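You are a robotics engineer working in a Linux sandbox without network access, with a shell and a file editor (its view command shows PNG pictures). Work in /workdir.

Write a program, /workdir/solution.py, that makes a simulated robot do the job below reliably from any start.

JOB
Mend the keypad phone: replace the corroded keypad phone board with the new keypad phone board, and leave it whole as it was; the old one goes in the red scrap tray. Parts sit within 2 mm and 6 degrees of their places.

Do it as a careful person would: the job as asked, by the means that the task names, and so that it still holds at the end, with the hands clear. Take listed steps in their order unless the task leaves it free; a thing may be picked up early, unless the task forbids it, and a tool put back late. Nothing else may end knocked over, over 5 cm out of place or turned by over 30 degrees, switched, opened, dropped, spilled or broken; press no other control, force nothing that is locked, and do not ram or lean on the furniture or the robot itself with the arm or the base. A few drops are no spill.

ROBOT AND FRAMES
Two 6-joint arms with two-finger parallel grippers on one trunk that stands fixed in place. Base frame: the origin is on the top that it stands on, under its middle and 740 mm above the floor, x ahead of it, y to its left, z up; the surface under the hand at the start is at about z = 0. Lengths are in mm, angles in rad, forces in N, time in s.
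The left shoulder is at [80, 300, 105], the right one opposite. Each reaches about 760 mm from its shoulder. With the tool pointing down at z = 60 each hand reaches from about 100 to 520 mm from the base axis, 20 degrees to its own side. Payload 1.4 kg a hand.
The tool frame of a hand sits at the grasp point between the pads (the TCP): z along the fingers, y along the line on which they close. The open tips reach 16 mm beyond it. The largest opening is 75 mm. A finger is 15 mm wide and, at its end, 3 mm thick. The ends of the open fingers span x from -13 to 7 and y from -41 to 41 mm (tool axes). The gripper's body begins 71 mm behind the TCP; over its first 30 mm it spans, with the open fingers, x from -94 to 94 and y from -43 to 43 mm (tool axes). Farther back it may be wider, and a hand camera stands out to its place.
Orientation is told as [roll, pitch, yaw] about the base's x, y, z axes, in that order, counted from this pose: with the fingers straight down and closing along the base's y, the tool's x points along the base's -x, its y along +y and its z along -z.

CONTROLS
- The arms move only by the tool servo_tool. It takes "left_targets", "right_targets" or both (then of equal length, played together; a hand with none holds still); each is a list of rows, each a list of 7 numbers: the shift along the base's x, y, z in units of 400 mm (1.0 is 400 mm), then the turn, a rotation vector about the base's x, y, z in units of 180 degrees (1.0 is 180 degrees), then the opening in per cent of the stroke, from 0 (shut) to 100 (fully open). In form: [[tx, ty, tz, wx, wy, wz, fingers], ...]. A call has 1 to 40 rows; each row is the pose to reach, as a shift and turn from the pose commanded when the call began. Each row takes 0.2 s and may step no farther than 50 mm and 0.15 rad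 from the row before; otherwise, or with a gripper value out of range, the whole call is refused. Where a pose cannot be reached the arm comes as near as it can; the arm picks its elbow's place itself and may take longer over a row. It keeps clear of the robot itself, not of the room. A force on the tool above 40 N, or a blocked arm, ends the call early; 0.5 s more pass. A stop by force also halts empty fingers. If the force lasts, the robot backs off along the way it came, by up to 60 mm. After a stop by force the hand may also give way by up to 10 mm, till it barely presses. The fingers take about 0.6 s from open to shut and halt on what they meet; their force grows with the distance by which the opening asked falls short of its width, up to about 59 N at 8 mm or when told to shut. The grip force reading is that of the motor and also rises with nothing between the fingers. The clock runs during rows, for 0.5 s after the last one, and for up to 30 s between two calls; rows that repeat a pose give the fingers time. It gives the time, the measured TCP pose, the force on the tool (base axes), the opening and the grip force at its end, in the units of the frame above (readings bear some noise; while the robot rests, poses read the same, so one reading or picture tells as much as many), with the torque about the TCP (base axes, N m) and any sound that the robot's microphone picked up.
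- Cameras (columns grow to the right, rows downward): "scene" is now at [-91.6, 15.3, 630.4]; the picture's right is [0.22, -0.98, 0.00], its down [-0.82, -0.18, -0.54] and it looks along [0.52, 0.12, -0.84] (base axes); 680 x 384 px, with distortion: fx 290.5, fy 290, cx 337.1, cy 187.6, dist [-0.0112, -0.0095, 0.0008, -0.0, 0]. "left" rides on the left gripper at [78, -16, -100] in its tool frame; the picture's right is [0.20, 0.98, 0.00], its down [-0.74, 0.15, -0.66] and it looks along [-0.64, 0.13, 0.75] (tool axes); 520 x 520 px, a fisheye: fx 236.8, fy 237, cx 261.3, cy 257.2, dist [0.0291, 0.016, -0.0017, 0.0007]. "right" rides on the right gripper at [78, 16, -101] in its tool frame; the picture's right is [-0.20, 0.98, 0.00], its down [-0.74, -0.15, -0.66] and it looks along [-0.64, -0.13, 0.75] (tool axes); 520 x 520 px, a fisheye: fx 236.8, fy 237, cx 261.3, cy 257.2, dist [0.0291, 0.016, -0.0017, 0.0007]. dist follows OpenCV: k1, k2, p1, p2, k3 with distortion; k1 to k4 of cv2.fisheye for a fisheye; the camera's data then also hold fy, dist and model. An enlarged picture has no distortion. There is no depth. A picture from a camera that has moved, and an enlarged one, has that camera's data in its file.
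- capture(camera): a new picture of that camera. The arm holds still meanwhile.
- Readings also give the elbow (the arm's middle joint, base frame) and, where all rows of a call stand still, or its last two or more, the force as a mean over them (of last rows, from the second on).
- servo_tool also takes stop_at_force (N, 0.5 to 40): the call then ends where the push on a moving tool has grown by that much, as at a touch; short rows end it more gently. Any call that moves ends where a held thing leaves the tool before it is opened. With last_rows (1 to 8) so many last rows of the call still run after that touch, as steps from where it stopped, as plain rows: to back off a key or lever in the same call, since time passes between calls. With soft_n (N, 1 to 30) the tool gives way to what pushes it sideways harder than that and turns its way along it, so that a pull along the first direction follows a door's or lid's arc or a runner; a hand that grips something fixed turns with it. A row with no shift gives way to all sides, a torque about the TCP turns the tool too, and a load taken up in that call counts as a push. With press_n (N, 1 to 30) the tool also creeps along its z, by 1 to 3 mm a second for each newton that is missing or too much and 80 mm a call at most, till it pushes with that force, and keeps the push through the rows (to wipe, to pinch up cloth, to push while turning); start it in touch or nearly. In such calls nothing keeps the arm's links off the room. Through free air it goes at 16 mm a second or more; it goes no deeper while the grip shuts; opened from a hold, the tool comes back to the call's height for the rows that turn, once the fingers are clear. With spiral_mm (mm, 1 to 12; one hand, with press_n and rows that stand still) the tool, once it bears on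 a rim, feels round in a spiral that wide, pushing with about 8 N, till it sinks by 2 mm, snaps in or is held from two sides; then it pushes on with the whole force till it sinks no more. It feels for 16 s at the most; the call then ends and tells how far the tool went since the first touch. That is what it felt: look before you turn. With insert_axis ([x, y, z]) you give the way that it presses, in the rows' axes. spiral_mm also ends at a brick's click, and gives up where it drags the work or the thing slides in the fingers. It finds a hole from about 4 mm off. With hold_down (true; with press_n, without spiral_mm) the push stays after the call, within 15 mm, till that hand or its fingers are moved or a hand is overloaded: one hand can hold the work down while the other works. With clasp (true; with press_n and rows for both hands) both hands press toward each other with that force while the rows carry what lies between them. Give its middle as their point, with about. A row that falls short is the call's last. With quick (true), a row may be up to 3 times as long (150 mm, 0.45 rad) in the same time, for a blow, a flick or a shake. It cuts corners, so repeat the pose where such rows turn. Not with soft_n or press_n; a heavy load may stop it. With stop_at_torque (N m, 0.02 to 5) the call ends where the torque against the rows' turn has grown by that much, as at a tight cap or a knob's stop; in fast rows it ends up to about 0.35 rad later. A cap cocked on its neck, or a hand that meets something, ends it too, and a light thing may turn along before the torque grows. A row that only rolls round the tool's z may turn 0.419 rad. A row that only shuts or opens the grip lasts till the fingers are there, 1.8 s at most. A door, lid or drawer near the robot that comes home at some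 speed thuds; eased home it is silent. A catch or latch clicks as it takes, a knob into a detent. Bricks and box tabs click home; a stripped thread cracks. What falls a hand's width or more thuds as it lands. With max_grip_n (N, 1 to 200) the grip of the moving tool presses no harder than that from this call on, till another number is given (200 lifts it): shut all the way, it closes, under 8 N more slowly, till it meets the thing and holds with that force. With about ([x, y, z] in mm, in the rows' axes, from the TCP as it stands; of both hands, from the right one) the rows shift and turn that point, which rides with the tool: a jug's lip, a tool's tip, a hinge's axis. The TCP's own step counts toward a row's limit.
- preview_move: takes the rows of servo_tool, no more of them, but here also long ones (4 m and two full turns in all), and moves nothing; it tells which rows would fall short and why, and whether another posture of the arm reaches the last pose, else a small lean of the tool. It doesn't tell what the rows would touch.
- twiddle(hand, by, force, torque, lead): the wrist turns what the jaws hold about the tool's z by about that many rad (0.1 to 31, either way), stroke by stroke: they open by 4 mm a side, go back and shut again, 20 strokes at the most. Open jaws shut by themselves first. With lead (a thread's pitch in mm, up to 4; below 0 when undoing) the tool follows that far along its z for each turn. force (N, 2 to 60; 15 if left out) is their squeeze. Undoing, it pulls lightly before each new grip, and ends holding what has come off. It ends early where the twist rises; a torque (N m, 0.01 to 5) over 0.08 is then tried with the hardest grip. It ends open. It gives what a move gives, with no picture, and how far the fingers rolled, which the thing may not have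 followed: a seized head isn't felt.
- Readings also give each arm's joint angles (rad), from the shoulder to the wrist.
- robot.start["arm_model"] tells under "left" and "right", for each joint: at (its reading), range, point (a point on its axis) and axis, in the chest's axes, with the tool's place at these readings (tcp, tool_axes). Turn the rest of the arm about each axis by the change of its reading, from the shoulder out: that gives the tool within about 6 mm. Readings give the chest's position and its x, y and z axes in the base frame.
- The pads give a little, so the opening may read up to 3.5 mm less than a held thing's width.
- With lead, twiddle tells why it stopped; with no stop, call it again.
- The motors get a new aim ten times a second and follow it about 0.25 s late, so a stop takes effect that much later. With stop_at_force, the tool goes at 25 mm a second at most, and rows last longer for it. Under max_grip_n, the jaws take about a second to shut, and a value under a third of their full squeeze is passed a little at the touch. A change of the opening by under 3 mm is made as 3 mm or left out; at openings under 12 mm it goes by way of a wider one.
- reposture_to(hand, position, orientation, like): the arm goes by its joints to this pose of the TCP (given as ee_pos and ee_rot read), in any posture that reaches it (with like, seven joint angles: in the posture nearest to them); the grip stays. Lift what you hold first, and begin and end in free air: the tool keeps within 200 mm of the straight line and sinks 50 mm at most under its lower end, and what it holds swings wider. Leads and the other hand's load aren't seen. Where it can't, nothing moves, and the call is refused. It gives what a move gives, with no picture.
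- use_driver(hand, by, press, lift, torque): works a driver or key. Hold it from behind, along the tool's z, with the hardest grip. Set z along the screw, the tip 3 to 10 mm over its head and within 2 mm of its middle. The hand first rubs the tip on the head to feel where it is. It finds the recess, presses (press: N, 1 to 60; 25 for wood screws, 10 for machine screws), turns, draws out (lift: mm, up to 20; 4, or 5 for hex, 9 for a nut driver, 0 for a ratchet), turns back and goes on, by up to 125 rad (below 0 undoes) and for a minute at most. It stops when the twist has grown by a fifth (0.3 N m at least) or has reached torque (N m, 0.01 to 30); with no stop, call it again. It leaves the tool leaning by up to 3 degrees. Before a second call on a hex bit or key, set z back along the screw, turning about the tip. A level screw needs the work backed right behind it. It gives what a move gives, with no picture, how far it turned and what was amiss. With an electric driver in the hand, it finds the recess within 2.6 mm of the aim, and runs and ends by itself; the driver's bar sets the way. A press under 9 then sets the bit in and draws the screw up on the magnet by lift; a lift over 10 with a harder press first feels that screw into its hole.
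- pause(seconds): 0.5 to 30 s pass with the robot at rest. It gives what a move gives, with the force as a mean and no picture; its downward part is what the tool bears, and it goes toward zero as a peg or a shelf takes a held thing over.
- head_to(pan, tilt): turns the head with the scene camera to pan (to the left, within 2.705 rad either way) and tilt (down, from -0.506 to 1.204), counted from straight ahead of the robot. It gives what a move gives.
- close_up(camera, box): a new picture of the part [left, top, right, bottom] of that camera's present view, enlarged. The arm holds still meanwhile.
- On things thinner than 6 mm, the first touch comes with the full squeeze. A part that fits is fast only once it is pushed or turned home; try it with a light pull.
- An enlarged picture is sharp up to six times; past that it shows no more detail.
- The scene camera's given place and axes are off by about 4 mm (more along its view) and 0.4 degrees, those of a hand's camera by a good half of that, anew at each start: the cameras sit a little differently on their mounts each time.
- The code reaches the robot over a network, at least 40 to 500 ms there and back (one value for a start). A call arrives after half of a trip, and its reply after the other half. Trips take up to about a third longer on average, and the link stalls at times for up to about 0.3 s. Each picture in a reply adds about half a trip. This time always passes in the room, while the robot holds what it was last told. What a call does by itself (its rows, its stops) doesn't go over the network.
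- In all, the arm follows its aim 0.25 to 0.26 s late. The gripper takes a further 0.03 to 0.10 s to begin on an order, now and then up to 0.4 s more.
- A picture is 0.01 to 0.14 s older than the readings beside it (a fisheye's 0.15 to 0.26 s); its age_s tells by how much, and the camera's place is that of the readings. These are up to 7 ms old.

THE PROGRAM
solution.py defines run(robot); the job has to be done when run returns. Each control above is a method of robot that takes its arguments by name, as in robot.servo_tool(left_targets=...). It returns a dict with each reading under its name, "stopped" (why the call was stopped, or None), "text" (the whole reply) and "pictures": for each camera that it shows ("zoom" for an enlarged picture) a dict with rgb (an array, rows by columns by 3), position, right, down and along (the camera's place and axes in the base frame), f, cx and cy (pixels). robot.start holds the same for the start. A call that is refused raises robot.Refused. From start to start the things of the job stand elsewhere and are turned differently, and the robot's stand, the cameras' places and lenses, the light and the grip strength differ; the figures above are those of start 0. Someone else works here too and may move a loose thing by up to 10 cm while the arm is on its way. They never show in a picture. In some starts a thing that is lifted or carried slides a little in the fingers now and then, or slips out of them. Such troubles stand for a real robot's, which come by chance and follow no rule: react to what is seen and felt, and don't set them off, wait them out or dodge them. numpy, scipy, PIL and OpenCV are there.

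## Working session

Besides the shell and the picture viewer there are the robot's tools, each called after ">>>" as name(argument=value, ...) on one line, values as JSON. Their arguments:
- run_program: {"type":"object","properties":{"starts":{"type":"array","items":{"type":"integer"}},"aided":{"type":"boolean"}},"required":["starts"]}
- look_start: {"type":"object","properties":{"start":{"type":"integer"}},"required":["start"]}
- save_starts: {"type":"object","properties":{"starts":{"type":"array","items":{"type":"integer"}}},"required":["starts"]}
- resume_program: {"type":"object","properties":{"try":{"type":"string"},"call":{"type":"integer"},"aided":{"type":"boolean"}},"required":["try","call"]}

Start 0 reads:
time_s: 0.0
left_ee_pos: [396.4, 296.8, 105.6]
left_ee_rot: [-0.003, 0.028, 0.002]
left_wrist_force: [-0.1, -0.1, -1.1]
left_moment: [0.02, -0.02, 0.03]
left_opening: 74.9
left_gripper_force: 0.0
left_joint angles: [0.007, 0.449, 0.0, 1.354, 1.365, 1.567, 0.009]
left_elbow: [194.9, 299.0, 342.9]
right_ee_pos: [397.7, -296.1, 117.0]
right_ee_rot: [0.007, 0.033, 0.003]
right_wrist_force: [-1.2, -0.3, -0.2]
right_moment: [0.01, 0.0, -0.01]
right_opening: 74.9
right_gripper_force: 0.1
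right_joint angles: [0.007, 0.464, 0.0, 1.29, 1.422, 1.564, 0.003]
right_elbow: [197.8, -298.9, 341.0]
chest position: [-0.1, 0.0, 105.0]
chest axes: [[1.0, 0.0, 0.0], [0.0, 1.0, 0.0], [0.0, 0.0, 1.0]]
head pan, tilt: [0.22, 1.005]
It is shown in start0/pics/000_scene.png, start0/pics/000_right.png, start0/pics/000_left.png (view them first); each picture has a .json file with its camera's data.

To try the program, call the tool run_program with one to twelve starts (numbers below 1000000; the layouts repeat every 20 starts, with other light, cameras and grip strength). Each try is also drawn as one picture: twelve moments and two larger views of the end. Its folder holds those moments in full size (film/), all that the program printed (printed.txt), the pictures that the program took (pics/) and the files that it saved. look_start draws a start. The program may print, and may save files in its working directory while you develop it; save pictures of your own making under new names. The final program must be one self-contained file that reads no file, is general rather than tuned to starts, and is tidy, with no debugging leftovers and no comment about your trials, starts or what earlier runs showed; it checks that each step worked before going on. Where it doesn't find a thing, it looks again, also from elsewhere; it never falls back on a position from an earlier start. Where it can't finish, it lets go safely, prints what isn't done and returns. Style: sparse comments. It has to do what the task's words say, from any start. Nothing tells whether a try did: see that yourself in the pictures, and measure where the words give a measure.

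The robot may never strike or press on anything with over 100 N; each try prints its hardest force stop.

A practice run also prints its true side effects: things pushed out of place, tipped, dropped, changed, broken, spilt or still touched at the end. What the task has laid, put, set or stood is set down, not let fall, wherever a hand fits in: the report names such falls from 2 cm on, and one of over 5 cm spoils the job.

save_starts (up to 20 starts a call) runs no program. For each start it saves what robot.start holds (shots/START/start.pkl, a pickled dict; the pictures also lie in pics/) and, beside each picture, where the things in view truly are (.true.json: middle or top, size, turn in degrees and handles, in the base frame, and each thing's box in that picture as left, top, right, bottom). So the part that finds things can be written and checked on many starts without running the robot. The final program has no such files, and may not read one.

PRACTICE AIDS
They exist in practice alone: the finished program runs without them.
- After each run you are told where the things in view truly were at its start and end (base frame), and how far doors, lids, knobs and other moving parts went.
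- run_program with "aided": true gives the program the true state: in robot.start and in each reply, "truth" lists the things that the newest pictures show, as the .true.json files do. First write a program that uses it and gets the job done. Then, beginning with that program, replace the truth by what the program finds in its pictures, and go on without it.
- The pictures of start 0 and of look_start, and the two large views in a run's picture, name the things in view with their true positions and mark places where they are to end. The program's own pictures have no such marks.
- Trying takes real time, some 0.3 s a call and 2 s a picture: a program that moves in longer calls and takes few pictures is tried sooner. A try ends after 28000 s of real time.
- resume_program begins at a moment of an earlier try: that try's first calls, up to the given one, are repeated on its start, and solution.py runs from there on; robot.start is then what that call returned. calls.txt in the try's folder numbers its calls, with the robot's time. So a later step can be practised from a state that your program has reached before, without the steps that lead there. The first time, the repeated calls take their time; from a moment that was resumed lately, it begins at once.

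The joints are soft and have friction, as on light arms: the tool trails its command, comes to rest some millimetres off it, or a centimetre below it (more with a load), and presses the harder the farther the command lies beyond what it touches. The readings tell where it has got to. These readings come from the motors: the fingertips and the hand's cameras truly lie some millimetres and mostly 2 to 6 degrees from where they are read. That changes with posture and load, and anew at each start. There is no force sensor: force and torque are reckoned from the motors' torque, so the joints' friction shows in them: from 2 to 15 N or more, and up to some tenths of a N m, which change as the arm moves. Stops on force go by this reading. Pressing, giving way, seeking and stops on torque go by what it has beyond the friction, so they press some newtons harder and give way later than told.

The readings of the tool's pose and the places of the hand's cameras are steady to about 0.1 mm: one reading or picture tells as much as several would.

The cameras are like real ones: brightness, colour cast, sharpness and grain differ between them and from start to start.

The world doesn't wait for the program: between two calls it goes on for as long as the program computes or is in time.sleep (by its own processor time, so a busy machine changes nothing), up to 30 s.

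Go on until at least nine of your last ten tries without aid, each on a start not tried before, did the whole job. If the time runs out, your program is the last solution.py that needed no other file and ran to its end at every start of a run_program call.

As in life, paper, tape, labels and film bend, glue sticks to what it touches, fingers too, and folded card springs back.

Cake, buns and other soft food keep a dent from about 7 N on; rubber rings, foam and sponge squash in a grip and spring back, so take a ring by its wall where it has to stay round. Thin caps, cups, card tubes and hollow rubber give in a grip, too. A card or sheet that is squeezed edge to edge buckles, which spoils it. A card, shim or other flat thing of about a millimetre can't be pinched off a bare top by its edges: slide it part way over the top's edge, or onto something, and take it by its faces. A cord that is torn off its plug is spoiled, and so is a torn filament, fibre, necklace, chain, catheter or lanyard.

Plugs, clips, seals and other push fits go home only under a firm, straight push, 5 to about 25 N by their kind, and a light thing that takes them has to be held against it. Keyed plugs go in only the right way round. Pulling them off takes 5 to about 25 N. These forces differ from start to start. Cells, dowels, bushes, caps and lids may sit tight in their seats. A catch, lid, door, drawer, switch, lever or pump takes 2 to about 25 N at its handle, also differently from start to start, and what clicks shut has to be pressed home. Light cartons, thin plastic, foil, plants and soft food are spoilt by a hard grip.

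```bash
cd /workdir; ls -laR . | head -50; cat start0/pics/*.json; nproc; free -g; python3 -V
```

```text
.:
total 16
drwxr-xr-x  4 agent agent 4096 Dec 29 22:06 .
drwxr-xr-x 22 root  root  4096 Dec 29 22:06 ..
drwxr-xr-x  2 agent agent 4096 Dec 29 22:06 pics
drwxr-xr-x  3 agent agent 4096 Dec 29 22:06 start0

./pics:
total 8
drwxr-xr-x 2 agent agent 4096 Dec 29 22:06 .
drwxr-xr-x 4 agent agent 4096 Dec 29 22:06 ..

./start0:
total 12
drwxr-xr-x 3 agent agent 4096 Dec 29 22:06 .
drwxr-xr-x 4 agent agent 4096 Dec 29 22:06 ..
drwxr-xr-x 2 agent agent 4096 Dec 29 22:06 pics

./start0/pics:
total 1056
drwxr-xr-x 2 agent agent   4096 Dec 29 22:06 .
drwxr-xr-x 3 agent agent   4096 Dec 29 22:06 ..
-rw-r--r-- 1 agent agent    268 Jan  1  1970 000_left.json
-rw-r--r-- 1 agent agent 338385 Jan  1  1970 000_left.png
-rw-r--r-- 1 agent agent    269 Jan  1  1970 000_right.json
-rw-r--r-- 1 agent agent 334319 Jan  1  1970 000_right.png
-rw-r--r-- 1 agent agent    271 Jan  1  1970 000_scene.json
-rw-r--r-- 1 agent agent 383856 Jan  1  1970 000_scene.png
{"position": [322.0, 281.2, 208.4], "right": [-0.2037, 0.979, 0.0027], "down": [0.756, 0.1555, 0.6359], "along": [0.6221, 0.1315, -0.7718], "f": 236.8, "cx": 261.3, "cy": 257.2, "fy": 237.0, "dist": [0.0291, 0.016, -0.0017, 0.0007], "model": "fisheye", "age_s": 0.232}{"position": [323.1, -281.1, 221.5], "right": [0.2, 0.9798, 0.0005], "down": [0.7606, -0.1556, 0.6304], "along": [0.6177, -0.1258, -0.7763], "f": 236.8, "cx": 261.3, "cy": 257.2, "fy": 237.0, "dist": [0.0291, 0.016, -0.0017, 0.0007], "model": "fisheye", "age_s": 0.228}{"position": [-91.6, 15.3, 630.4], "right": [0.2184, -0.9759, 0.0], "down": [-0.8235, -0.1843, -0.5365], "along": [0.5235, 0.1171, -0.8439], "f": 290.5, "cx": 337.1, "cy": 187.6, "fy": 290.0, "dist": [-0.0112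, -0.0095, 0.0008, -0.0, 0], "model": "radial", "age_s": 0.036}2
               total        used        free      shared  buff/cache   available
Mem:               3           0           3           0           0           3
Swap:              0           0           0
Python 3.13.15
```

View /workdir/start0/pics/000_scene.png

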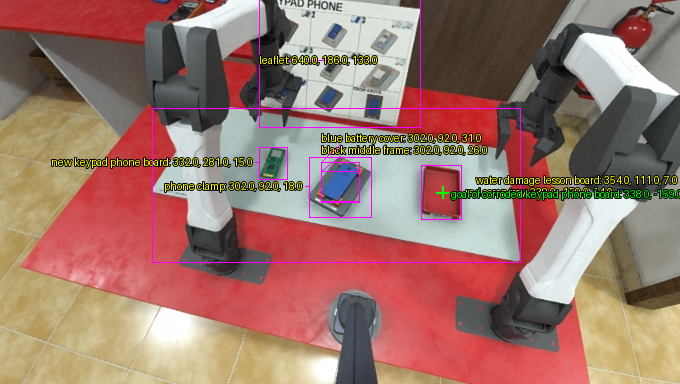

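View /workdir/start0/pics/000_left.png

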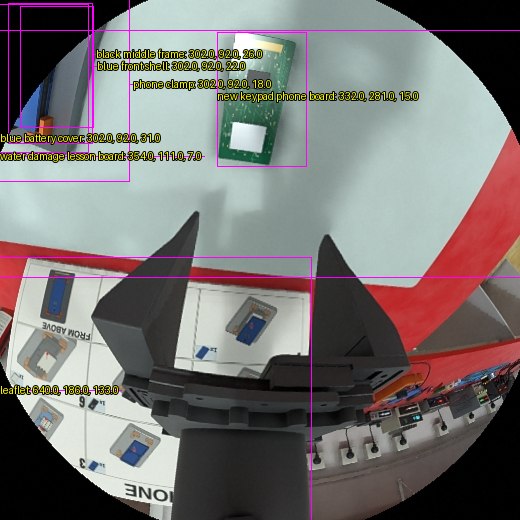

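View /workdir/start0/pics/000_right.png

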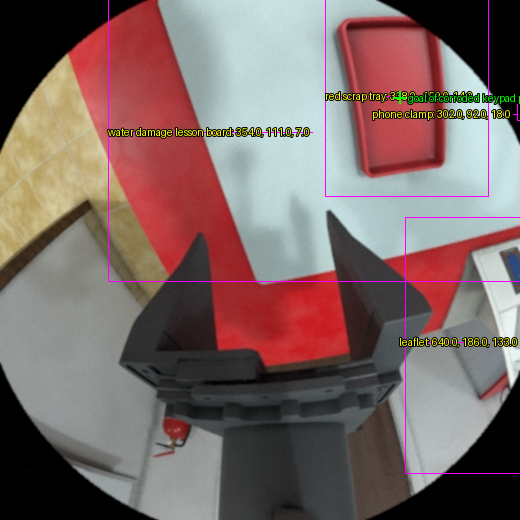

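>>> save_starts(starts=[0,1,2,3,4,5,6,7,8,9,10,11,12,13,14,15,16,17,18,19])

```text
shots/0: start.pkl, pics/000_scene.true.json, pics/000_right.true.json, pics/000_left.true.json
shots/1: start.pkl, pics/000_scene.true.json, pics/000_right.true.json, pics/000_left.true.json
shots/2: start.pkl, pics/000_scene.true.json, pics/000_right.true.json, pics/000_left.true.json
shots/3: start.pkl, pics/000_scene.true.json, pics/000_right.true.json, pics/000_left.true.json
shots/4: start.pkl, pics/000_scene.true.json, pics/000_right.true.json, pics/000_left.true.json
shots/5: start.pkl, pics/000_scene.true.json, pics/000_right.true.json, pics/000_left.true.json
shots/6: start.pkl, pics/000_scene.true.json, pics/000_right.true.json, pics/000_left.true.json
shots/7: start.pkl, pics/000_scene.true.json, pics/000_right.true.json, pics/000_left.true.json
shots/8: start.pkl, pics/000_scene.true.json, pics/000_right.true.json, pics/000_left.true.json
shots/9: start.pkl, pics/000_scene.true.json, pics/000_right.true.json, pics/000_left.true.json
shots/10: start.pkl, pics/000_scene.true.json, pics/000_right.true.json, pics/000_left.true.json
shots/11: start.pkl, pics/000_scene.true.json, pics/000_right.true.json, pics/000_left.true.json
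shots/12: start.pkl, pics/000_scene.true.json, pics/000_right.true.json, pics/000_left.true.json
shots/13: start.pkl, pics/000_scene.true.json, pics/000_right.true.json, pics/000_left.true.json
shots/14: start.pkl, pics/000_scene.true.json, pics/000_right.true.json, pics/000_left.true.json
shots/15: start.pkl, pics/000_scene.true.json, pics/000_right.true.json, pics/000_left.true.json
shots/16: start.pkl, pics/000_scene.true.json, pics/000_right.true.json, pics/000_left.true.json
shots/17: start.pkl, pics/000_scene.true.json, pics/000_right.true.json, pics/000_left.true.json
shots/18: start.pkl, pics/000_scene.true.json, pics/000_right.true.json, pics/000_left.true.json
shots/19: start.pkl, pics/000_scene.true.json, pics/000_right.true.json, pics/000_left.true.json
```

```bash
cd /workdir; ls shots shots/0 shots/0/pics; cat shots/0/pics/*scene.true.json; python3 -c "
import pickle
d=pickle.load(open('shots/0/start.pkl','rb'))
for k,v in d.items():
    if k=='pictures':
        for c,p in v.items(): print(c,{a:(b if a!='rgb' else b.shape) for a,b in p.items()})
    else: print(k,v)
"; pip list 2>/dev/null
```

```text
shots:
0
1
10
11
12
13
14
15
16
17
18
19
2
3
4
5
6
7
8
9

shots/0:
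pics
start.pkl

shots/0/pics:
000_left.json
000_left.png
000_left.true.json
000_right.json
000_right.png
000_right.true.json
000_scene.json
000_scene.png
000_scene.true.json
{"time_s": 0.0, "things": [{"name": "phone clamp", "centre": [302.0, 92.0, 18.0], "size": [100.0, 150.0, 27.0], "yaw": -109.0, "tilt": 0, "foot_top_z": [4.0, 31.0], "box": [309, 157, 371, 217]}, {"name": "new keypad phone board", "centre": [332.0, 281.0, 15.0], "size": [43.0, 100.0, 4.0], "yaw": -89.0, "tilt": 0, "foot_top_z": [13.0, 17.0], "box": [259, 147, 287, 179]}, {"name": "blue front shell", "centre": [302.0, 92.0, 22.0], "size": [47.0, 108.0, 7.0], "yaw": -109.0, "tilt": 0, "foot_top_z": [18.0, 25.0]}, {"name": "black middle frame", "centre": [302.0, 92.0, 26.0], "size": [47.0, 108.0, 7.0], "yaw": -109.0, "tilt": 0, "foot_top_z": [22.0, 30.0], "box": [321, 171, 359, 202]}, {"name": "blue battery cover", "centre": [302.0, 92.0, 31.0], "size": [47.0, 108.0, 4.0], "yaw": -109.0, "tilt": 0, "foot_top_z": [30.0, 33.0], "box": [321, 162, 359, 201]}, {"name": "red scrap tray inside", "top": [338.0, -159.0, 8.0], "size": [80.0, 130.0], "yaw": -89.0}, {"name": "red scrap tray", "centre": [338.0, -159.0, 14.0], "size": [90.0, 140.0, 20.0], "yaw": -89.0, "tilt": 0, "foot_top_z": [4.0, 24.0], "box": [421, 165, 461, 219]}, {"name": "water damage lesson board", "centre": [354.0, 111.0, 7.0], "size": [900.0, 330.0, 13.0], "yaw": -89.0, "tilt": 0, "foot_top_z": [0.0, 13.0], "box": [152, 108, 520, 262]}, {"name": "leaflet", "centre": [640.0, 186.0, 133.0], "size": [420.0, 193.0, 265.0], "yaw": -89.0, "tilt": 0, "foot_top_z": [0.0, 265.0], "box": [259, -9, 420, 127]}]}stopped None
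text time_s: 0.0
left_ee_pos: [396.4, 296.8, 105.6]
left_ee_rot: [-0.003, 0.028, 0.002]
left_wrist_force: [-0.1, -0.1, -1.1]
left_moment: [0.02, -0.02, 0.03]
left_opening: 74.9
left_gripper_force: 0.0
left_joint angles: [0.007, 0.449, 0.0, 1.354, 1.365, 1.567, 0.009]
left_elbow: [194.9, 299.0, 342.9]
right_ee_pos: [397.7, -296.1, 117.0]
right_ee_rot: [0.007, 0.033, 0.003]
right_wrist_force: [-1.2, -0.3, -0.2]
right_moment: [0.01, 0.0, -0.01]
right_opening: 74.9
right_gripper_force: 0.1
right_joint angles: [0.007, 0.464, 0.0, 1.29, 1.422, 1.564, 0.003]
right_elbow: [197.8, -298.9, 341.0]
chest position: [-0.1, 0.0, 105.0]
chest axes: [[1.0, 0.0, 0.0], [0.0, 1.0, 0.0], [0.0, 0.0, 1.0]]
head pan, tilt: [0.22, 1.005]
time_s 0.0
left_ee_pos [396.4, 296.8, 105.6]
left_ee_rot [-0.003, 0.028, 0.002]
left_wrist_force [-0.1, -0.1, -1.1]
left_moment [0.02, -0.02, 0.03]
left_opening 74.9
left_gripper_force 0.0
left_joint angles [0.007, 0.449, 0.0, 1.354, 1.365, 1.567, 0.009]
left_elbow [194.9, 299.0, 342.9]
right_ee_pos [397.7, -296.1, 117.0]
right_ee_rot [0.007, 0.033, 0.003]
right_wrist_force [-1.2, -0.3, -0.2]
right_moment [0.01, 0.0, -0.01]
right_opening 74.9
right_gripper_force 0.1
right_joint angles [0.007, 0.464, 0.0, 1.29, 1.422, 1.564, 0.003]
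right_elbow [197.8, -298.9, 341.0]
chest position [-0.1, 0.0, 105.0]
chest axes [[1.0, 0.0, 0.0], [0.0, 1.0, 0.0], [0.0, 0.0, 1.0]]
head pan, tilt [0.22, 1.005]
scene {'position': array([-91.6,  15.3, 630.4]), 'right': array([ 0.2184, -0.9759,  0.    ]), 'down': array([-0.8235, -0.1843, -0.5365]), 'along': array([ 0.5235,  0.1171, -0.8439]), 'f': 290.5, 'cx': 337.1, 'cy': 187.6, 'fy': 290.0, 'dist': array([-0.0112, -0.0095,  0.0008, -0.    ,  0.    ]), 'model': 'radial', 'age_s': 0.036, 'rgb': (384, 680, 3)}
right {'position': array([ 323.1, -281.1,  221.5]), 'right': array([2.000e-01, 9.798e-01, 5.000e-04]), 'down': array([ 0.7606, -0.1556,  0.6304]), 'along': array([ 0.6177, -0.1258, -0.7763]), 'f': 236.8, 'cx': 261.3, 'cy': 257.2, 'fy': 237.0, 'dist': array([ 0.0291,  0.016 , -0.0017,  0.0007]), 'model': 'fisheye', 'age_s': 0.228, 'rgb': (520, 520, 3)}
left {'position': array([322. , 281.2, 208.4]), 'right': array([-0.2037,  0.979 ,  0.0027]), 'down': array([0.756 , 0.1555, 0.6359]), 'along': array([ 0.6221,  0.1315, -0.7718]), 'f': 236.8, 'cx': 261.3, 'cy': 257.2, 'fy': 237.0, 'dist': array([ 0.0291,  0.016 , -0.0017,  0.0007]), 'model': 'fisheye', 'age_s': 0.232, 'rgb': (520, 520, 3)}
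arm_model {'left': {'at': [0.00681, 0.44907, 0.0, 1.35472, 1.36537, 1.56748, 0.00803], 'range': [[-2.58309, 3.01942], [-1.53589, 2.05949], [0.0, 0.0], [0.03491, 3.05433], [-1.53589, 1.53589], [0.03491, 3.10669], [-2.05949, 2.05949]], 'point': [[60.0, 300.0, -40.9], [80.0, 299.8, 0.0], [80.0, 299.8, 0.0], [194.6, 299.1, 237.9], [446.8, 297.4, 239.7], [484.3, 297.1, 164.6], [443.8, 297.3, 130.4]], 'axis': [[0.0, 0.0, -1.0], [0.0068, 1.0, 0.0], [0.0, 0.0, 0.0], [0.0068, 1.0, 0.0], [0.0068, 1.0, 0.0], [0.9996, -0.0067, -0.0275], [0.0275, 0.0031, 0.9996]], 'slides': [False, False, False, False, False, False, False], 'tcp': [396.2, 296.8, 0.7], 'tool_axes': [[-0.9996, -0.0012, 0.0275], [-0.0013, 1.0, -0.003], [-0.0275, -0.0031, -0.9996]]}, 'right': {'at': [0.0075, 0.46373, 0.0, 1.2898, 1.42209, 1.56364, 0.00384], 'range': [[-2.58309, 3.01942], [-1.53589, 2.05949], [0.0, 0.0], [0.03491, 3.05433], [-1.53589, 1.53589], [0.03491, 3.10669], [-2.05949, 2.05949]], 'point': [[60.0, -300.0, -40.9], [80.0, -299.8, 0.0], [80.0, -299.8, 0.0], [198.1, -298.9, 236.2], [449.9, -297.1, 250.6], [486.9, -296.8, 175.3], [446.2, -296.9, 141.4]], 'axis': [[0.0, 0.0, 1.0], [-0.0075, 1.0, 0.0], [0.0, 0.0, 0.0], [-0.0075, 1.0, 0.0], [-0.0075, 1.0, 0.0], [-0.9994, -0.0075, 0.0339], [-0.034, 0.007, -0.9994]], 'slides': [False, False, False, False, False, False, False], 'tcp': [397.8, -296.1, 12.0], 'tool_axes': [[-0.9994, -0.0036, 0.034], [-0.0033, 1.0, 0.0071], [-0.034, 0.007, -0.9994]]}}
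```

```bash
cd /workdir; python3 -c "
import json
for s in range(20):
    d=json.load(open(f'shots/{s}/pics/000_scene.true.json'))
    print(s)
    for t in d['things']:
        print('   ',t['name'],t.get('centre',t.get('top')),t['size'],t['yaw'],t.get('foot_top_z'), t.get('handles',''))
"; python3 -c "
from PIL import Image
W=Image.new('RGB',(680*3,384*7))
for s in range(20):
    W.paste(Image.open(f'shots/{s}/pics/000_scene.png'),((s%3)*680,(s//3)*384))
W.crop((0,0,2040,384*4)).save('pics/all_a.png');W.crop((0,384*4,2040,384*7)).save('pics/all_b.png')
"; python3 -c "import cv2,scipy,numpy,PIL;print(cv2.__version__,scipy.__version__,numpy.__version__,PIL.__version__)"; python3 -c "import matplotlib"; python3 -c "import torch";python3 -c "import sklearn"
```

```text
0
    phone clamp [302.0, 92.0, 18.0] [100.0, 150.0, 27.0] -109.0 [4.0, 31.0] 
    new keypad phone board [332.0, 281.0, 15.0] [43.0, 100.0, 4.0] -89.0 [13.0, 17.0] 
    blue front shell [302.0, 92.0, 22.0] [47.0, 108.0, 7.0] -109.0 [18.0, 25.0] 
    black middle frame [302.0, 92.0, 26.0] [47.0, 108.0, 7.0] -109.0 [22.0, 30.0] 
    blue battery cover [302.0, 92.0, 31.0] [47.0, 108.0, 4.0] -109.0 [30.0, 33.0] 
    red scrap tray inside [338.0, -159.0, 8.0] [80.0, 130.0] -89.0 None 
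    red scrap tray [338.0, -159.0, 14.0] [90.0, 140.0, 20.0] -89.0 [4.0, 24.0] 
    water damage lesson board [354.0, 111.0, 7.0] [900.0, 330.0, 13.0] -89.0 [0.0, 13.0] 
    leaflet [640.0, 186.0, 133.0] [420.0, 193.0, 265.0] -89.0 [0.0, 265.0] 
1
    phone clamp [315.0, 36.0, 18.0] [100.0, 150.0, 27.0] -67.0 [4.0, 31.0] 
    new keypad phone board [345.0, 270.0, 15.0] [43.0, 100.0, 4.0] -90.0 [13.0, 17.0] 
    blue front shell [315.0, 36.0, 22.0] [47.0, 108.0, 7.0] -67.0 [18.0, 25.0] 
    black middle frame [315.0, 36.0, 26.0] [47.0, 108.0, 7.0] -67.0 [22.0, 30.0] 
    blue battery cover [315.0, 36.0, 31.0] [47.0, 108.0, 4.0] -67.0 [30.0, 33.0] 
    red scrap tray inside [345.0, -170.0, 8.0] [80.0, 130.0] -90.0 None 
    red scrap tray [345.0, -170.0, 14.0] [90.0, 140.0, 20.0] -90.0 [4.0, 24.0] 
    water damage lesson board [365.0, 100.0, 7.0] [900.0, 330.0, 13.0] -90.0 [0.0, 13.0] 
    leaflet [636.0, 91.0, 133.0] [420.0, 193.0, 265.0] -90.0 [0.0, 265.0] 
2
    phone clamp [387.0, 91.0, 18.0] [100.0, 150.0, 27.0] -115.0 [4.0, 31.0] 
    new keypad phone board [328.0, 335.0, 15.0] [43.0, 100.0, 4.0] -89.0 [13.0, 17.0] 
    blue front shell [387.0, 91.0, 22.0] [47.0, 108.0, 7.0] -115.0 [18.0, 25.0] 
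    black middle frame [387.0, 91.0, 26.0] [47.0, 108.0, 7.0] -115.0 [22.0, 30.0] 
    blue battery cover [387.0, 91.0, 31.0] [47.0, 108.0, 4.0] -115.0 [30.0, 33.0] 
    red scrap tray inside [337.0, -105.0, 8.0] [80.0, 130.0] -89.0 None 
    water damage lesson board [351.0, 166.0, 7.0] [900.0, 330.0, 13.0] -89.0 [0.0, 13.0] 
    red scrap tray [337.0, -105.0, 14.0] [90.0, 140.0, 20.0] -89.0 [4.0, 24.0] 
    leaflet [635.0, 150.0, 133.0] [420.0, 193.0, 265.0] -90.0 [0.0, 265.0] 
3
    phone clamp [409.0, 55.0, 18.0] [100.0, 150.0, 27.0] -70.0 [4.0, 31.0] 
    new keypad phone board [318.0, 261.0, 15.0] [43.0, 100.0, 4.0] -88.0 [13.0, 17.0] 
    blue front shell [409.0, 55.0, 22.0] [47.0, 108.0, 7.0] -70.0 [18.0, 25.0] 
    black middle frame [409.0, 55.0, 26.0] [47.0, 108.0, 7.0] -70.0 [22.0, 30.0] 
    blue battery cover [409.0, 55.0, 31.0] [47.0, 108.0, 4.0] -70.0 [30.0, 33.0] 
    red scrap tray inside [336.0, -179.0, 8.0] [80.0, 130.0] -88.0 None 
    red scrap tray [336.0, -179.0, 14.0] [90.0, 140.0, 20.0] -88.0 [4.0, 24.0] 
    water damage lesson board [345.0, 92.0, 7.0] [900.0, 330.0, 13.0] -88.0 [0.0, 13.0] 
    leaflet [635.0, 100.0, 133.0] [420.0, 193.0, 265.0] -90.0 [0.0, 265.0] 
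4
    phone clamp [331.0, 88.0, 18.0] [100.0, 150.0, 27.0] -55.0 [4.0, 31.0] 
    new keypad phone board [340.0, 300.0, 15.0] [43.0, 100.0, 4.0] -90.0 [13.0, 17.0] 
    blue front shell [331.0, 88.0, 22.0] [47.0, 108.0, 7.0] -55.0 [18.0, 25.0] 
    black middle frame [331.0, 88.0, 26.0] [47.0, 108.0, 7.0] -55.0 [22.0, 30.0] 
    blue battery cover [331.0, 88.0, 31.0] [47.0, 108.0, 4.0] -55.0 [30.0, 33.0] 
    red scrap tray inside [343.0, -140.0, 8.0] [80.0, 130.0] -90.0 None 
    water damage lesson board [361.0, 130.0, 7.0] [900.0, 330.0, 13.0] -90.0 [0.0, 13.0] 
    red scrap tray [343.0, -140.0, 14.0] [90.0, 140.0, 20.0] -90.0 [4.0, 24.0] 
    leaflet [642.0, 174.0, 133.0] [420.0, 193.0, 265.0] -90.0 [0.0, 265.0] 
5
    phone clamp [365.0, 175.0, 18.0] [100.0, 150.0, 27.0] -79.0 [4.0, 31.0] 
    new keypad phone board [281.0, 371.0, 15.0] [43.0, 100.0, 4.0] -90.0 [13.0, 17.0] 
    blue front shell [365.0, 175.0, 22.0] [47.0, 108.0, 7.0] -79.0 [18.0, 25.0] 
    black middle frame [365.0, 175.0, 26.0] [47.0, 108.0, 7.0] -79.0 [22.0, 30.0] 
    blue battery cover [365.0, 175.0, 31.0] [47.0, 108.0, 4.0] -79.0 [30.0, 33.0] 
    red scrap tray inside [279.0, -69.0, 8.0] [80.0, 130.0] -90.0 None 
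    water damage lesson board [300.0, 201.0, 7.0] [900.0, 330.0, 13.0] -90.0 [0.0, 13.0] 
    leaflet [583.0, 259.0, 133.0] [420.0, 193.0, 265.0] -89.0 [0.0, 265.0] 
    red scrap tray [279.0, -69.0, 14.0] [90.0, 140.0, 20.0] -90.0 [4.0, 24.0] 
6
    phone clamp [393.0, 69.0, 18.0] [100.0, 150.0, 27.0] -109.0 [4.0, 31.0] 
    new keypad phone board [339.0, 322.0, 15.0] [43.0, 100.0, 4.0] -91.0 [13.0, 17.0] 
    blue front shell [393.0, 69.0, 22.0] [47.0, 108.0, 7.0] -109.0 [18.0, 25.0] 
    black middle frame [393.0, 69.0, 26.0] [47.0, 108.0, 7.0] -109.0 [22.0, 30.0] 
    blue battery cover [393.0, 69.0, 31.0] [47.0, 108.0, 4.0] -109.0 [30.0, 33.0] 
    red scrap tray inside [330.0, -118.0, 8.0] [80.0, 130.0] -91.0 None 
    water damage lesson board [355.0, 152.0, 7.0] [900.0, 330.0, 13.0] -91.0 [0.0, 13.0] 
    red scrap tray [330.0, -118.0, 14.0] [90.0, 140.0, 20.0] -91.0 [4.0, 24.0] 
    leaflet [638.0, 77.0, 133.0] [420.0, 193.0, 265.0] -91.0 [0.0, 265.0] 
7
    phone clamp [367.0, 154.0, 18.0] [100.0, 150.0, 27.0] -132.0 [4.0, 31.0] 
    new keypad phone board [329.0, 299.0, 15.0] [43.0, 100.0, 4.0] -89.0 [13.0, 17.0] 
    blue front shell [367.0, 154.0, 22.0] [47.0, 108.0, 7.0] -132.0 [18.0, 25.0] 
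    black middle frame [367.0, 154.0, 26.0] [47.0, 108.0, 7.0] -132.0 [22.0, 30.0] 
    blue battery cover [367.0, 154.0, 31.0] [47.0, 108.0, 4.0] -132.0 [30.0, 33.0] 
    red scrap tray inside [337.0, -141.0, 8.0] [80.0, 130.0] -89.0 None 
    red scrap tray [337.0, -141.0, 14.0] [90.0, 140.0, 20.0] -89.0 [4.0, 24.0] 
    water damage lesson board [352.0, 130.0, 7.0] [900.0, 330.0, 13.0] -89.0 [0.0, 13.0] 
    leaflet [635.0, 150.0, 133.0] [420.0, 193.0, 265.0] -90.0 [0.0, 265.0] 
8
    phone clamp [323.0, 82.0, 18.0] [100.0, 150.0, 27.0] -108.0 [4.0, 31.0] 
    new keypad phone board [339.0, 322.0, 15.0] [43.0, 100.0, 4.0] -91.0 [13.0, 17.0] 
    blue front shell [323.0, 82.0, 22.0] [47.0, 108.0, 7.0] -108.0 [18.0, 25.0] 
    black middle frame [323.0, 82.0, 26.0] [47.0, 108.0, 7.0] -108.0 [22.0, 30.0] 
    blue battery cover [323.0, 82.0, 31.0] [47.0, 108.0, 4.0] -108.0 [30.0, 33.0] 
    red scrap tray inside [335.0, -118.0, 8.0] [80.0, 130.0] -91.0 None 
    water damage lesson board [357.0, 151.0, 7.0] [900.0, 330.0, 13.0] -91.0 [0.0, 13.0] 
    red scrap tray [335.0, -118.0, 14.0] [90.0, 140.0, 20.0] -91.0 [4.0, 24.0] 
    leaflet [635.0, 150.0, 133.0] [420.0, 193.0, 265.0] -90.0 [0.0, 265.0] 
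9
    phone clamp [336.0, 150.0, 18.0] [100.0, 150.0, 27.0] -70.0 [4.0, 31.0] 
    new keypad phone board [322.0, 271.0, 15.0] [43.0, 100.0, 4.0] -88.0 [13.0, 17.0] 
    blue front shell [336.0, 150.0, 22.0] [47.0, 108.0, 7.0] -70.0 [18.0, 25.0] 
    black middle frame [336.0, 150.0, 26.0] [47.0, 108.0, 7.0] -70.0 [22.0, 30.0] 
    blue battery cover [336.0, 150.0, 31.0] [47.0, 108.0, 4.0] -70.0 [30.0, 33.0] 
    red scrap tray inside [334.0, -169.0, 8.0] [80.0, 130.0] -88.0 None 
    red scrap tray [334.0, -169.0, 14.0] [90.0, 140.0, 20.0] -88.0 [4.0, 24.0] 
    water damage lesson board [347.0, 101.0, 7.0] [900.0, 330.0, 13.0] -88.0 [0.0, 13.0] 
    leaflet [642.0, 136.0, 133.0] [420.0, 193.0, 265.0] -91.0 [0.0, 265.0] 
10
    phone clamp [352.0, 86.0, 18.0] [100.0, 150.0, 27.0] -79.0 [4.0, 31.0] 
    new keypad phone board [325.0, 341.0, 15.0] [43.0, 100.0, 4.0] -89.0 [13.0, 17.0] 
    blue front shell [352.0, 86.0, 22.0] [47.0, 108.0, 7.0] -79.0 [18.0, 25.0] 
    black middle frame [352.0, 86.0, 26.0] [47.0, 108.0, 7.0] -79.0 [22.0, 30.0] 
    blue battery cover [352.0, 86.0, 31.0] [47.0, 108.0, 4.0] -79.0 [30.0, 33.0] 
    red scrap tray inside [333.0, -98.0, 8.0] [80.0, 130.0] -89.0 None 
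    water damage lesson board [348.0, 172.0, 7.0] [900.0, 330.0, 13.0] -89.0 [0.0, 13.0] 
    red scrap tray [333.0, -98.0, 14.0] [90.0, 140.0, 20.0] -89.0 [4.0, 24.0] 
    leaflet [635.0, 200.0, 133.0] [420.0, 193.0, 265.0] -90.0 [0.0, 265.0] 
11
    phone clamp [346.0, 30.0, 18.0] [100.0, 150.0, 27.0] -83.0 [4.0, 31.0] 
    new keypad phone board [338.0, 276.0, 15.0] [43.0, 100.0, 4.0] -90.0 [13.0, 17.0] 
    blue front shell [346.0, 30.0, 22.0] [47.0, 108.0, 7.0] -83.0 [18.0, 25.0] 
    black middle frame [346.0, 30.0, 26.0] [47.0, 108.0, 7.0] -83.0 [22.0, 30.0] 
    blue battery cover [346.0, 30.0, 31.0] [47.0, 108.0, 4.0] -83.0 [30.0, 33.0] 
    red scrap tray inside [334.0, -164.0, 8.0] [80.0, 130.0] -90.0 None 
    red scrap tray [334.0, -164.0, 14.0] [90.0, 140.0, 20.0] -90.0 [4.0, 24.0] 
    water damage lesson board [356.0, 105.0, 7.0] [900.0, 330.0, 13.0] -90.0 [0.0, 13.0] 
    leaflet [639.0, 98.0, 133.0] [420.0, 193.0, 265.0] -91.0 [0.0, 265.0] 
12
    phone clamp [402.0, 68.0, 18.0] [100.0, 150.0, 27.0] -128.0 [4.0, 31.0] 
    new keypad phone board [328.0, 307.0, 15.0] [43.0, 100.0, 4.0] -91.0 [13.0, 17.0] 
    blue front shell [402.0, 68.0, 22.0] [47.0, 108.0, 7.0] -128.0 [18.0, 25.0] 
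    black middle frame [402.0, 68.0, 26.0] [47.0, 108.0, 7.0] -128.0 [22.0, 30.0] 
    blue battery cover [402.0, 68.0, 31.0] [47.0, 108.0, 4.0] -128.0 [30.0, 33.0] 
    red scrap tray inside [323.0, -133.0, 8.0] [80.0, 130.0] -91.0 None 
    water damage lesson board [346.0, 137.0, 7.0] [900.0, 330.0, 13.0] -91.0 [0.0, 13.0] 
    red scrap tray [323.0, -133.0, 14.0] [90.0, 140.0, 20.0] -91.0 [4.0, 24.0] 
    leaflet [635.0, 144.0, 133.0] [420.0, 193.0, 265.0] -91.0 [0.0, 265.0] 
13
    phone clamp [320.0, 111.0, 18.0] [100.0, 150.0, 27.0] -109.0 [4.0, 31.0] 
    new keypad phone board [345.0, 320.0, 15.0] [43.0, 100.0, 4.0] -90.0 [13.0, 17.0] 
    blue front shell [320.0, 111.0, 22.0] [47.0, 108.0, 7.0] -109.0 [18.0, 25.0] 
    black middle frame [320.0, 111.0, 26.0] [47.0, 108.0, 7.0] -109.0 [22.0, 30.0] 
    blue battery cover [320.0, 111.0, 31.0] [47.0, 108.0, 4.0] -109.0 [30.0, 33.0] 
    red scrap tray inside [345.0, -120.0, 8.0] [80.0, 130.0] -90.0 None 
    water damage lesson board [365.0, 150.0, 7.0] [900.0, 330.0, 13.0] -90.0 [0.0, 13.0] 
    red scrap tray [345.0, -120.0, 14.0] [90.0, 140.0, 20.0] -90.0 [4.0, 24.0] 
    leaflet [635.0, 150.0, 133.0] [420.0, 193.0, 265.0] -90.0 [0.0, 265.0] 
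14
    phone clamp [395.0, 73.0, 18.0] [100.0, 150.0, 27.0] -100.0 [4.0, 31.0] 
    new keypad phone board [331.0, 315.0, 15.0] [43.0, 100.0, 4.0] -89.0 [13.0, 17.0] 
    blue front shell [395.0, 73.0, 22.0] [47.0, 108.0, 7.0] -100.0 [18.0, 25.0] 
    black middle frame [395.0, 73.0, 26.0] [47.0, 108.0, 7.0] -100.0 [22.0, 30.0] 
    blue battery cover [395.0, 73.0, 31.0] [47.0, 108.0, 4.0] -100.0 [30.0, 33.0] 
    red scrap tray inside [335.0, -125.0, 8.0] [80.0, 130.0] -89.0 None 
    water damage lesson board [352.0, 145.0, 7.0] [900.0, 330.0, 13.0] -89.0 [0.0, 13.0] 
    red scrap tray [335.0, -125.0, 14.0] [90.0, 140.0, 20.0] -89.0 [4.0, 24.0] 
    leaflet [635.0, 150.0, 133.0] [420.0, 193.0, 265.0] -90.0 [0.0, 265.0] 
15
    phone clamp [363.0, 74.0, 18.0] [100.0, 150.0, 27.0] -37.0 [4.0, 31.0] 
    new keypad phone board [334.0, 214.0, 15.0] [43.0, 100.0, 4.0] -91.0 [13.0, 17.0] 
    blue front shell [363.0, 74.0, 22.0] [47.0, 108.0, 7.0] -37.0 [18.0, 25.0] 
    black middle frame [363.0, 74.0, 26.0] [47.0, 108.0, 7.0] -37.0 [22.0, 30.0] 
    blue battery cover [363.0, 74.0, 31.0] [47.0, 108.0, 4.0] -37.0 [30.0, 33.0] 
    red scrap tray inside [326.0, -226.0, 8.0] [80.0, 130.0] -91.0 None 
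    red scrap tray [326.0, -226.0, 14.0] [90.0, 140.0, 20.0] -91.0 [4.0, 24.0] 
    water damage lesson board [351.0, 44.0, 7.0] [900.0, 330.0, 13.0] -91.0 [0.0, 13.0] 
    leaflet [635.0, 50.0, 133.0] [420.0, 193.0, 265.0] -90.0 [0.0, 265.0] 
16
    phone clamp [322.0, 44.0, 18.0] [100.0, 150.0, 27.0] -129.0 [4.0, 31.0] 
    new keypad phone board [281.0, 295.0, 15.0] [43.0, 100.0, 4.0] -89.0 [13.0, 17.0] 
    blue front shell [322.0, 44.0, 22.0] [47.0, 108.0, 7.0] -129.0 [18.0, 25.0] 
    black middle frame [322.0, 44.0, 26.0] [47.0, 108.0, 7.0] -129.0 [22.0, 30.0] 
    blue battery cover [322.0, 44.0, 31.0] [47.0, 108.0, 4.0] -129.0 [30.0, 33.0] 
    red scrap tray inside [286.0, -145.0, 8.0] [80.0, 130.0] -89.0 None 
    red scrap tray [286.0, -145.0, 14.0] [90.0, 140.0, 20.0] -89.0 [4.0, 24.0] 
    water damage lesson board [303.0, 126.0, 7.0] [900.0, 330.0, 13.0] -89.0 [0.0, 13.0] 
    leaflet [593.0, 117.0, 133.0] [420.0, 193.0, 265.0] -90.0 [0.0, 265.0] 
17
    phone clamp [300.0, 185.0, 18.0] [100.0, 150.0, 27.0] -95.0 [4.0, 31.0] 
    new keypad phone board [288.0, 310.0, 15.0] [43.0, 100.0, 4.0] -90.0 [13.0, 17.0] 
    blue front shell [300.0, 185.0, 22.0] [47.0, 108.0, 7.0] -95.0 [18.0, 25.0] 
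    black middle frame [300.0, 185.0, 26.0] [47.0, 108.0, 7.0] -95.0 [22.0, 30.0] 
    blue battery cover [300.0, 185.0, 31.0] [47.0, 108.0, 4.0] -95.0 [30.0, 33.0] 
    red scrap tray inside [289.0, -130.0, 8.0] [80.0, 130.0] -90.0 None 
    water damage lesson board [309.0, 140.0, 7.0] [900.0, 330.0, 13.0] -90.0 [0.0, 13.0] 
    red scrap tray [289.0, -130.0, 14.0] [90.0, 140.0, 20.0] -90.0 [4.0, 24.0] 
    leaflet [585.0, 150.0, 133.0] [420.0, 193.0, 265.0] -90.0 [0.0, 265.0] 
18
    phone clamp [313.0, 98.0, 18.0] [100.0, 150.0, 27.0] -127.0 [4.0, 31.0] 
    new keypad phone board [273.0, 286.0, 15.0] [43.0, 100.0, 4.0] -90.0 [13.0, 17.0] 
    blue front shell [313.0, 98.0, 22.0] [47.0, 108.0, 7.0] -127.0 [18.0, 25.0] 
    black middle frame [313.0, 98.0, 26.0] [47.0, 108.0, 7.0] -127.0 [22.0, 30.0] 
    blue battery cover [313.0, 98.0, 31.0] [47.0, 108.0, 4.0] -127.0 [30.0, 33.0] 
    red scrap tray inside [275.0, -154.0, 8.0] [80.0, 130.0] -90.0 None 
    red scrap tray [275.0, -154.0, 14.0] [90.0, 140.0, 20.0] -90.0 [4.0, 24.0] 
    water damage lesson board [294.0, 116.0, 7.0] [900.0, 330.0, 13.0] -90.0 [0.0, 13.0] 
    leaflet [587.0, 85.0, 133.0] [420.0, 193.0, 265.0] -92.0 [0.0, 265.0] 
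19
    phone clamp [330.0, 59.0, 18.0] [100.0, 150.0, 27.0] -124.0 [4.0, 31.0] 
    new keypad phone board [345.0, 320.0, 15.0] [43.0, 100.0, 4.0] -90.0 [13.0, 17.0] 
    blue front shell [330.0, 59.0, 22.0] [47.0, 108.0, 7.0] -124.0 [18.0, 25.0] 
    black middle frame [330.0, 59.0, 26.0] [47.0, 108.0, 7.0] -124.0 [22.0, 30.0] 
    blue battery cover [330.0, 59.0, 31.0] [47.0, 108.0, 4.0] -124.0 [30.0, 33.0] 
    red scrap tray inside [345.0, -120.0, 8.0] [80.0, 130.0] -90.0 None 
    water damage lesson board [365.0, 150.0, 7.0] [900.0, 330.0, 13.0] -90.0 [0.0, 13.0] 
    red scrap tray [345.0, -120.0, 14.0] [90.0, 140.0, 20.0] -90.0 [4.0, 24.0] 
    leaflet [639.0, 102.0, 133.0] [420.0, 193.0, 265.0] -91.0 [0.0, 265.0] 
4.12.0 1.16.1 2.3.5 12.3.0Traceback (most recent call last):
  File "<string>", line 1, in <module>
    import matplotlib
ModuleNotFoundError: No module named 'matplotlib'
Traceback (most recent call last):
  File "<string>", line 1, in <module>
    import torch
ModuleNotFoundError: No module named 'torch'
Traceback (most recent call last):
  File "<string>", line 1, in <module>
    import sklearn
ModuleNotFoundError: No module named 'sklearn'
```

View /workdir/pics/all_a.png

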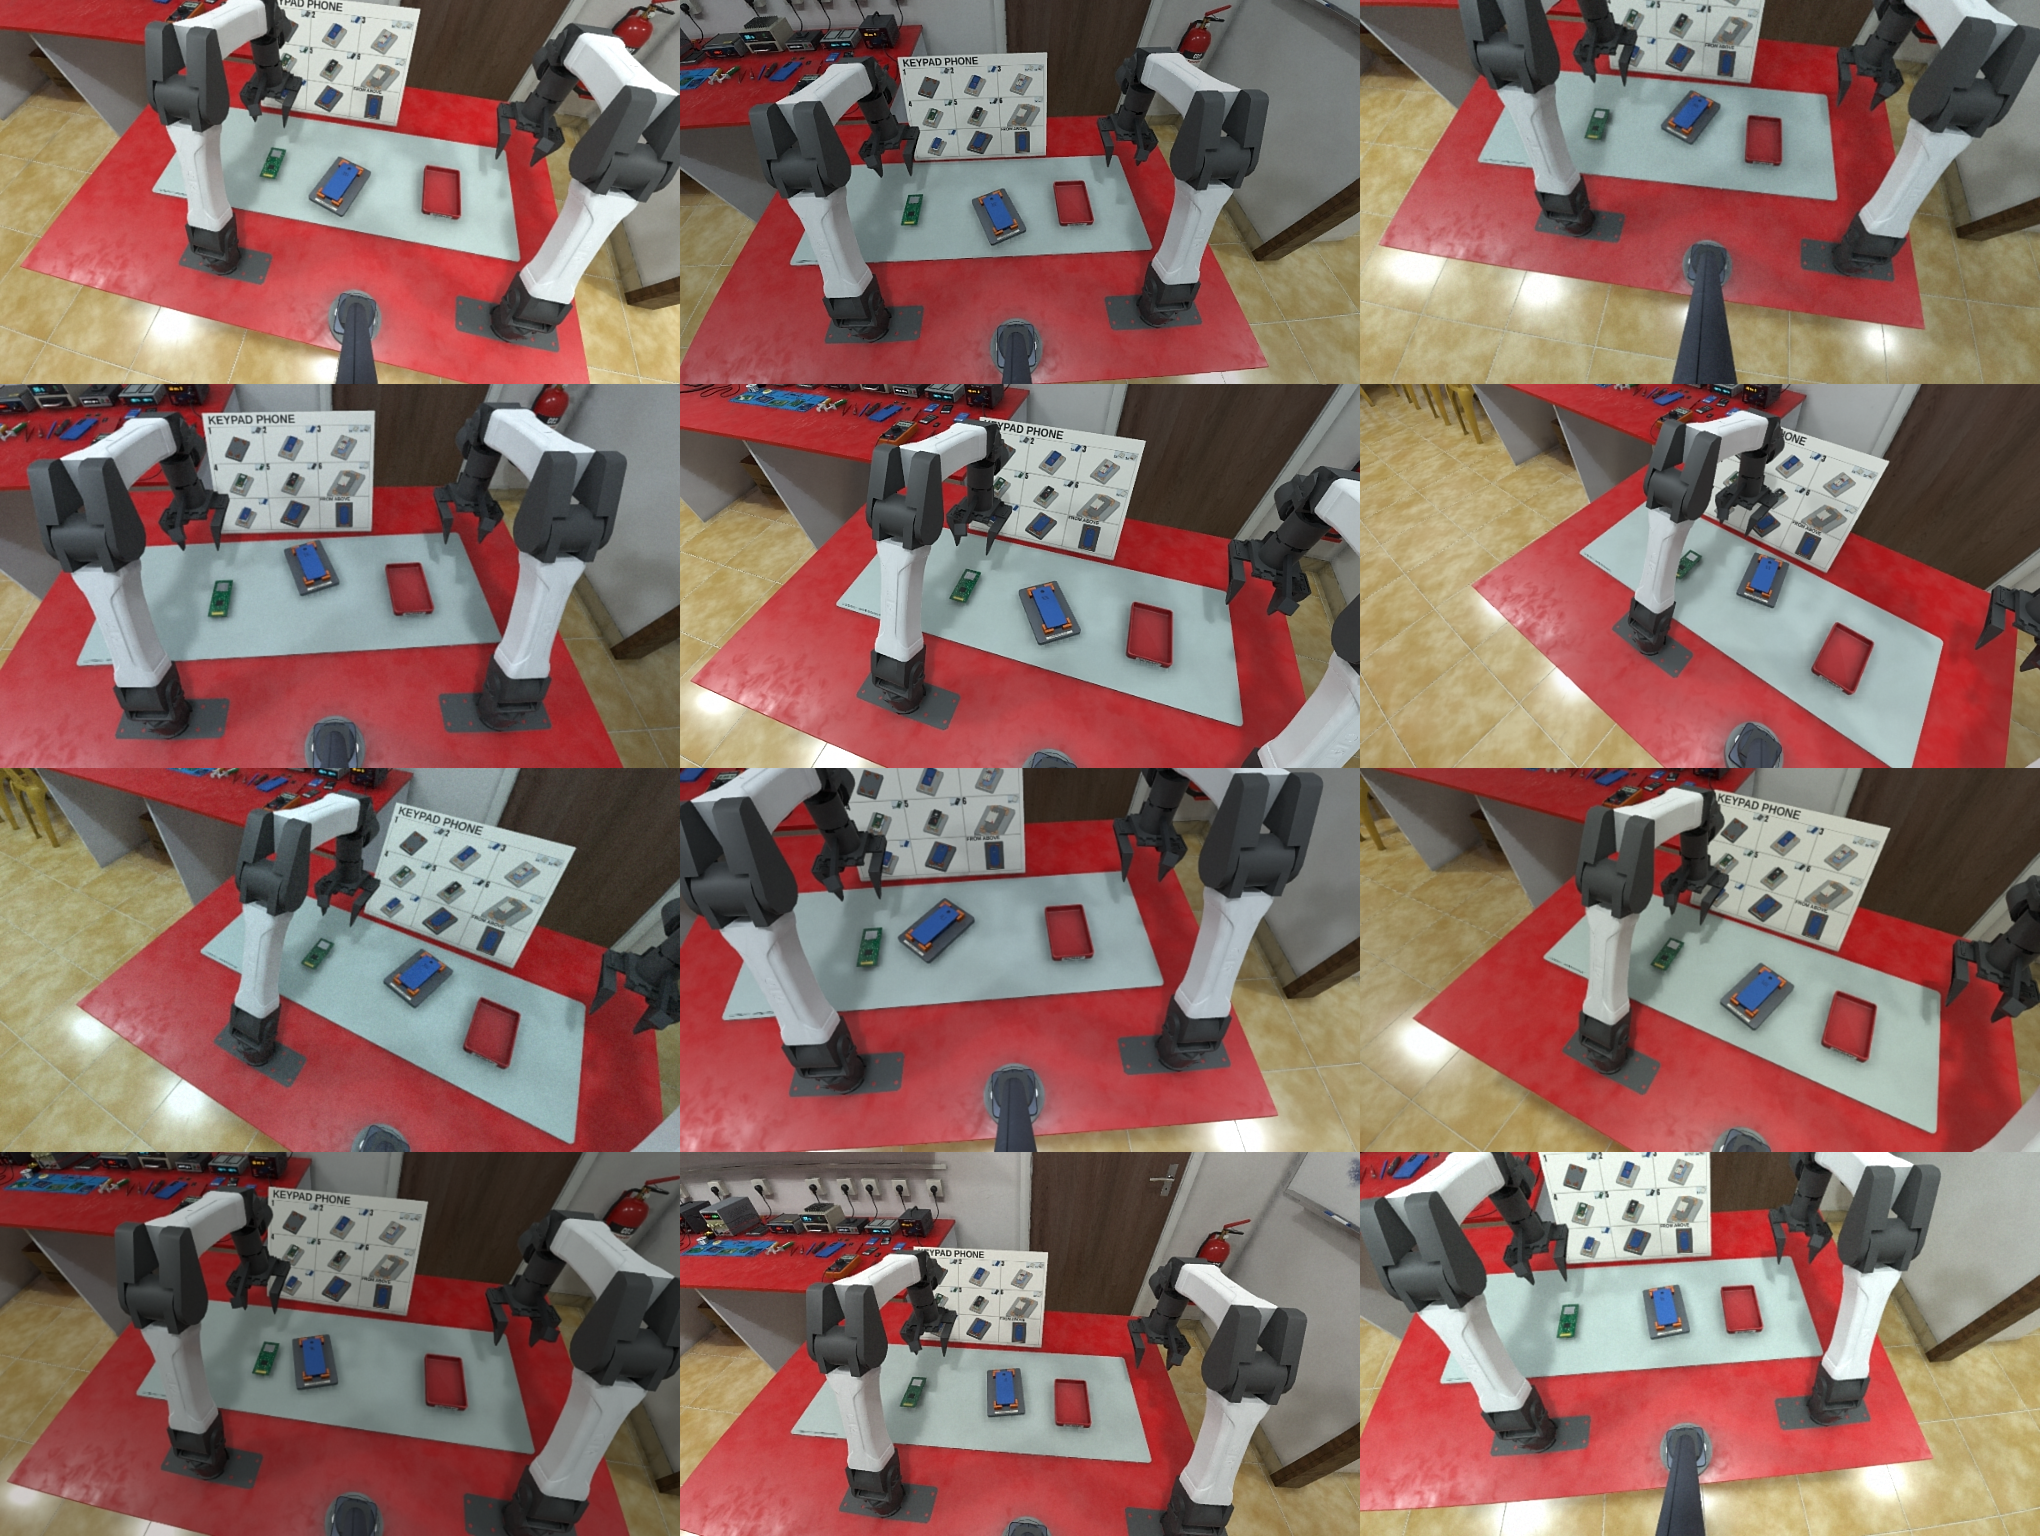

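```bash
cd /workdir; cat > solution.py <<'E'
def run(robot):
    r=robot.close_up(camera="scene", box=[195,20,385,150])
    print(r['text']); print({k:(v if k!='rgb' else v.shape) for k,v in r['pictures']['zoom'].items()})
    for b in ([200,35,290,95],[285,35,375,95],[200,80,290,145],[285,80,375,145],[270,145,355,220],[190,185,250,240],[375,170,445,240]):
        r=robot.close_up(camera="scene", box=b)
E
```

```text
(no output)
```

>>> run_program(starts=[3], aided=true)

```text
start 3: the program ran to its end; ended at 4 s after 8 calls; force stops 0; side effects: none; picture: runs/002_start3/film.png
truly, at the start (base frame, mm): phone clamp middle [409.0, 55.0, 18.0], turned -70.0 degrees; new keypad phone board middle [318.0, 261.0, 15.0], turned -88.0 degrees; blue front shell middle [409.0, 55.0, 22.0], turned -70.0 degrees; black middle frame middle [409.0, 55.0, 26.0], turned -70.0 degrees; blue battery cover middle [409.0, 55.0, 31.0], turned -70.0 degrees; red scrap tray inside top [336.0, -179.0, 8.0], turned -88.0 degrees; red scrap tray middle [336.0, -179.0, 14.0], turned -88.0 degrees; water damage lesson board middle [345.0, 92.0, 7.0], turned -88.0 degrees; leaflet middle [635.0, 100.0, 133.0], turned -90.0 degrees
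truly, at the end (base frame, mm): phone clamp middle [409.0, 55.0, 18.0], turned -70.0 degrees; new keypad phone board middle [318.0, 261.0, 15.0], turned -88.0 degrees; blue front shell middle [409.0, 55.0, 22.0], turned -70.0 degrees; black middle frame middle [409.0, 55.0, 26.0], turned -70.0 degrees; blue battery cover middle [409.0, 55.0, 31.0], turned -70.0 degrees; red scrap tray inside top [336.0, -179.0, 8.0], turned -88.0 degrees; red scrap tray middle [336.0, -179.0, 14.0], turned -88.0 degrees; water damage lesson board middle [345.0, 92.0, 7.0], turned -88.0 degrees; leaflet middle [635.0, 100.0, 133.0], turned -90.0 degrees
2.92 times; it has an f, cx and cy of its own
{'position': array([-84.5,  -1.6, 637. ]), 'right': array([-0.0202, -0.9998,  0.    ]), 'down': array([-0.7918,  0.016 , -0.6105]), 'along': array([ 0.6104, -0.0123, -0.792 ]), 'f': 910.5, 'cx': 478.9, 'cy': 494.7, 'age_s': 0.035, 'rgb': (385, 680, 3)}
```

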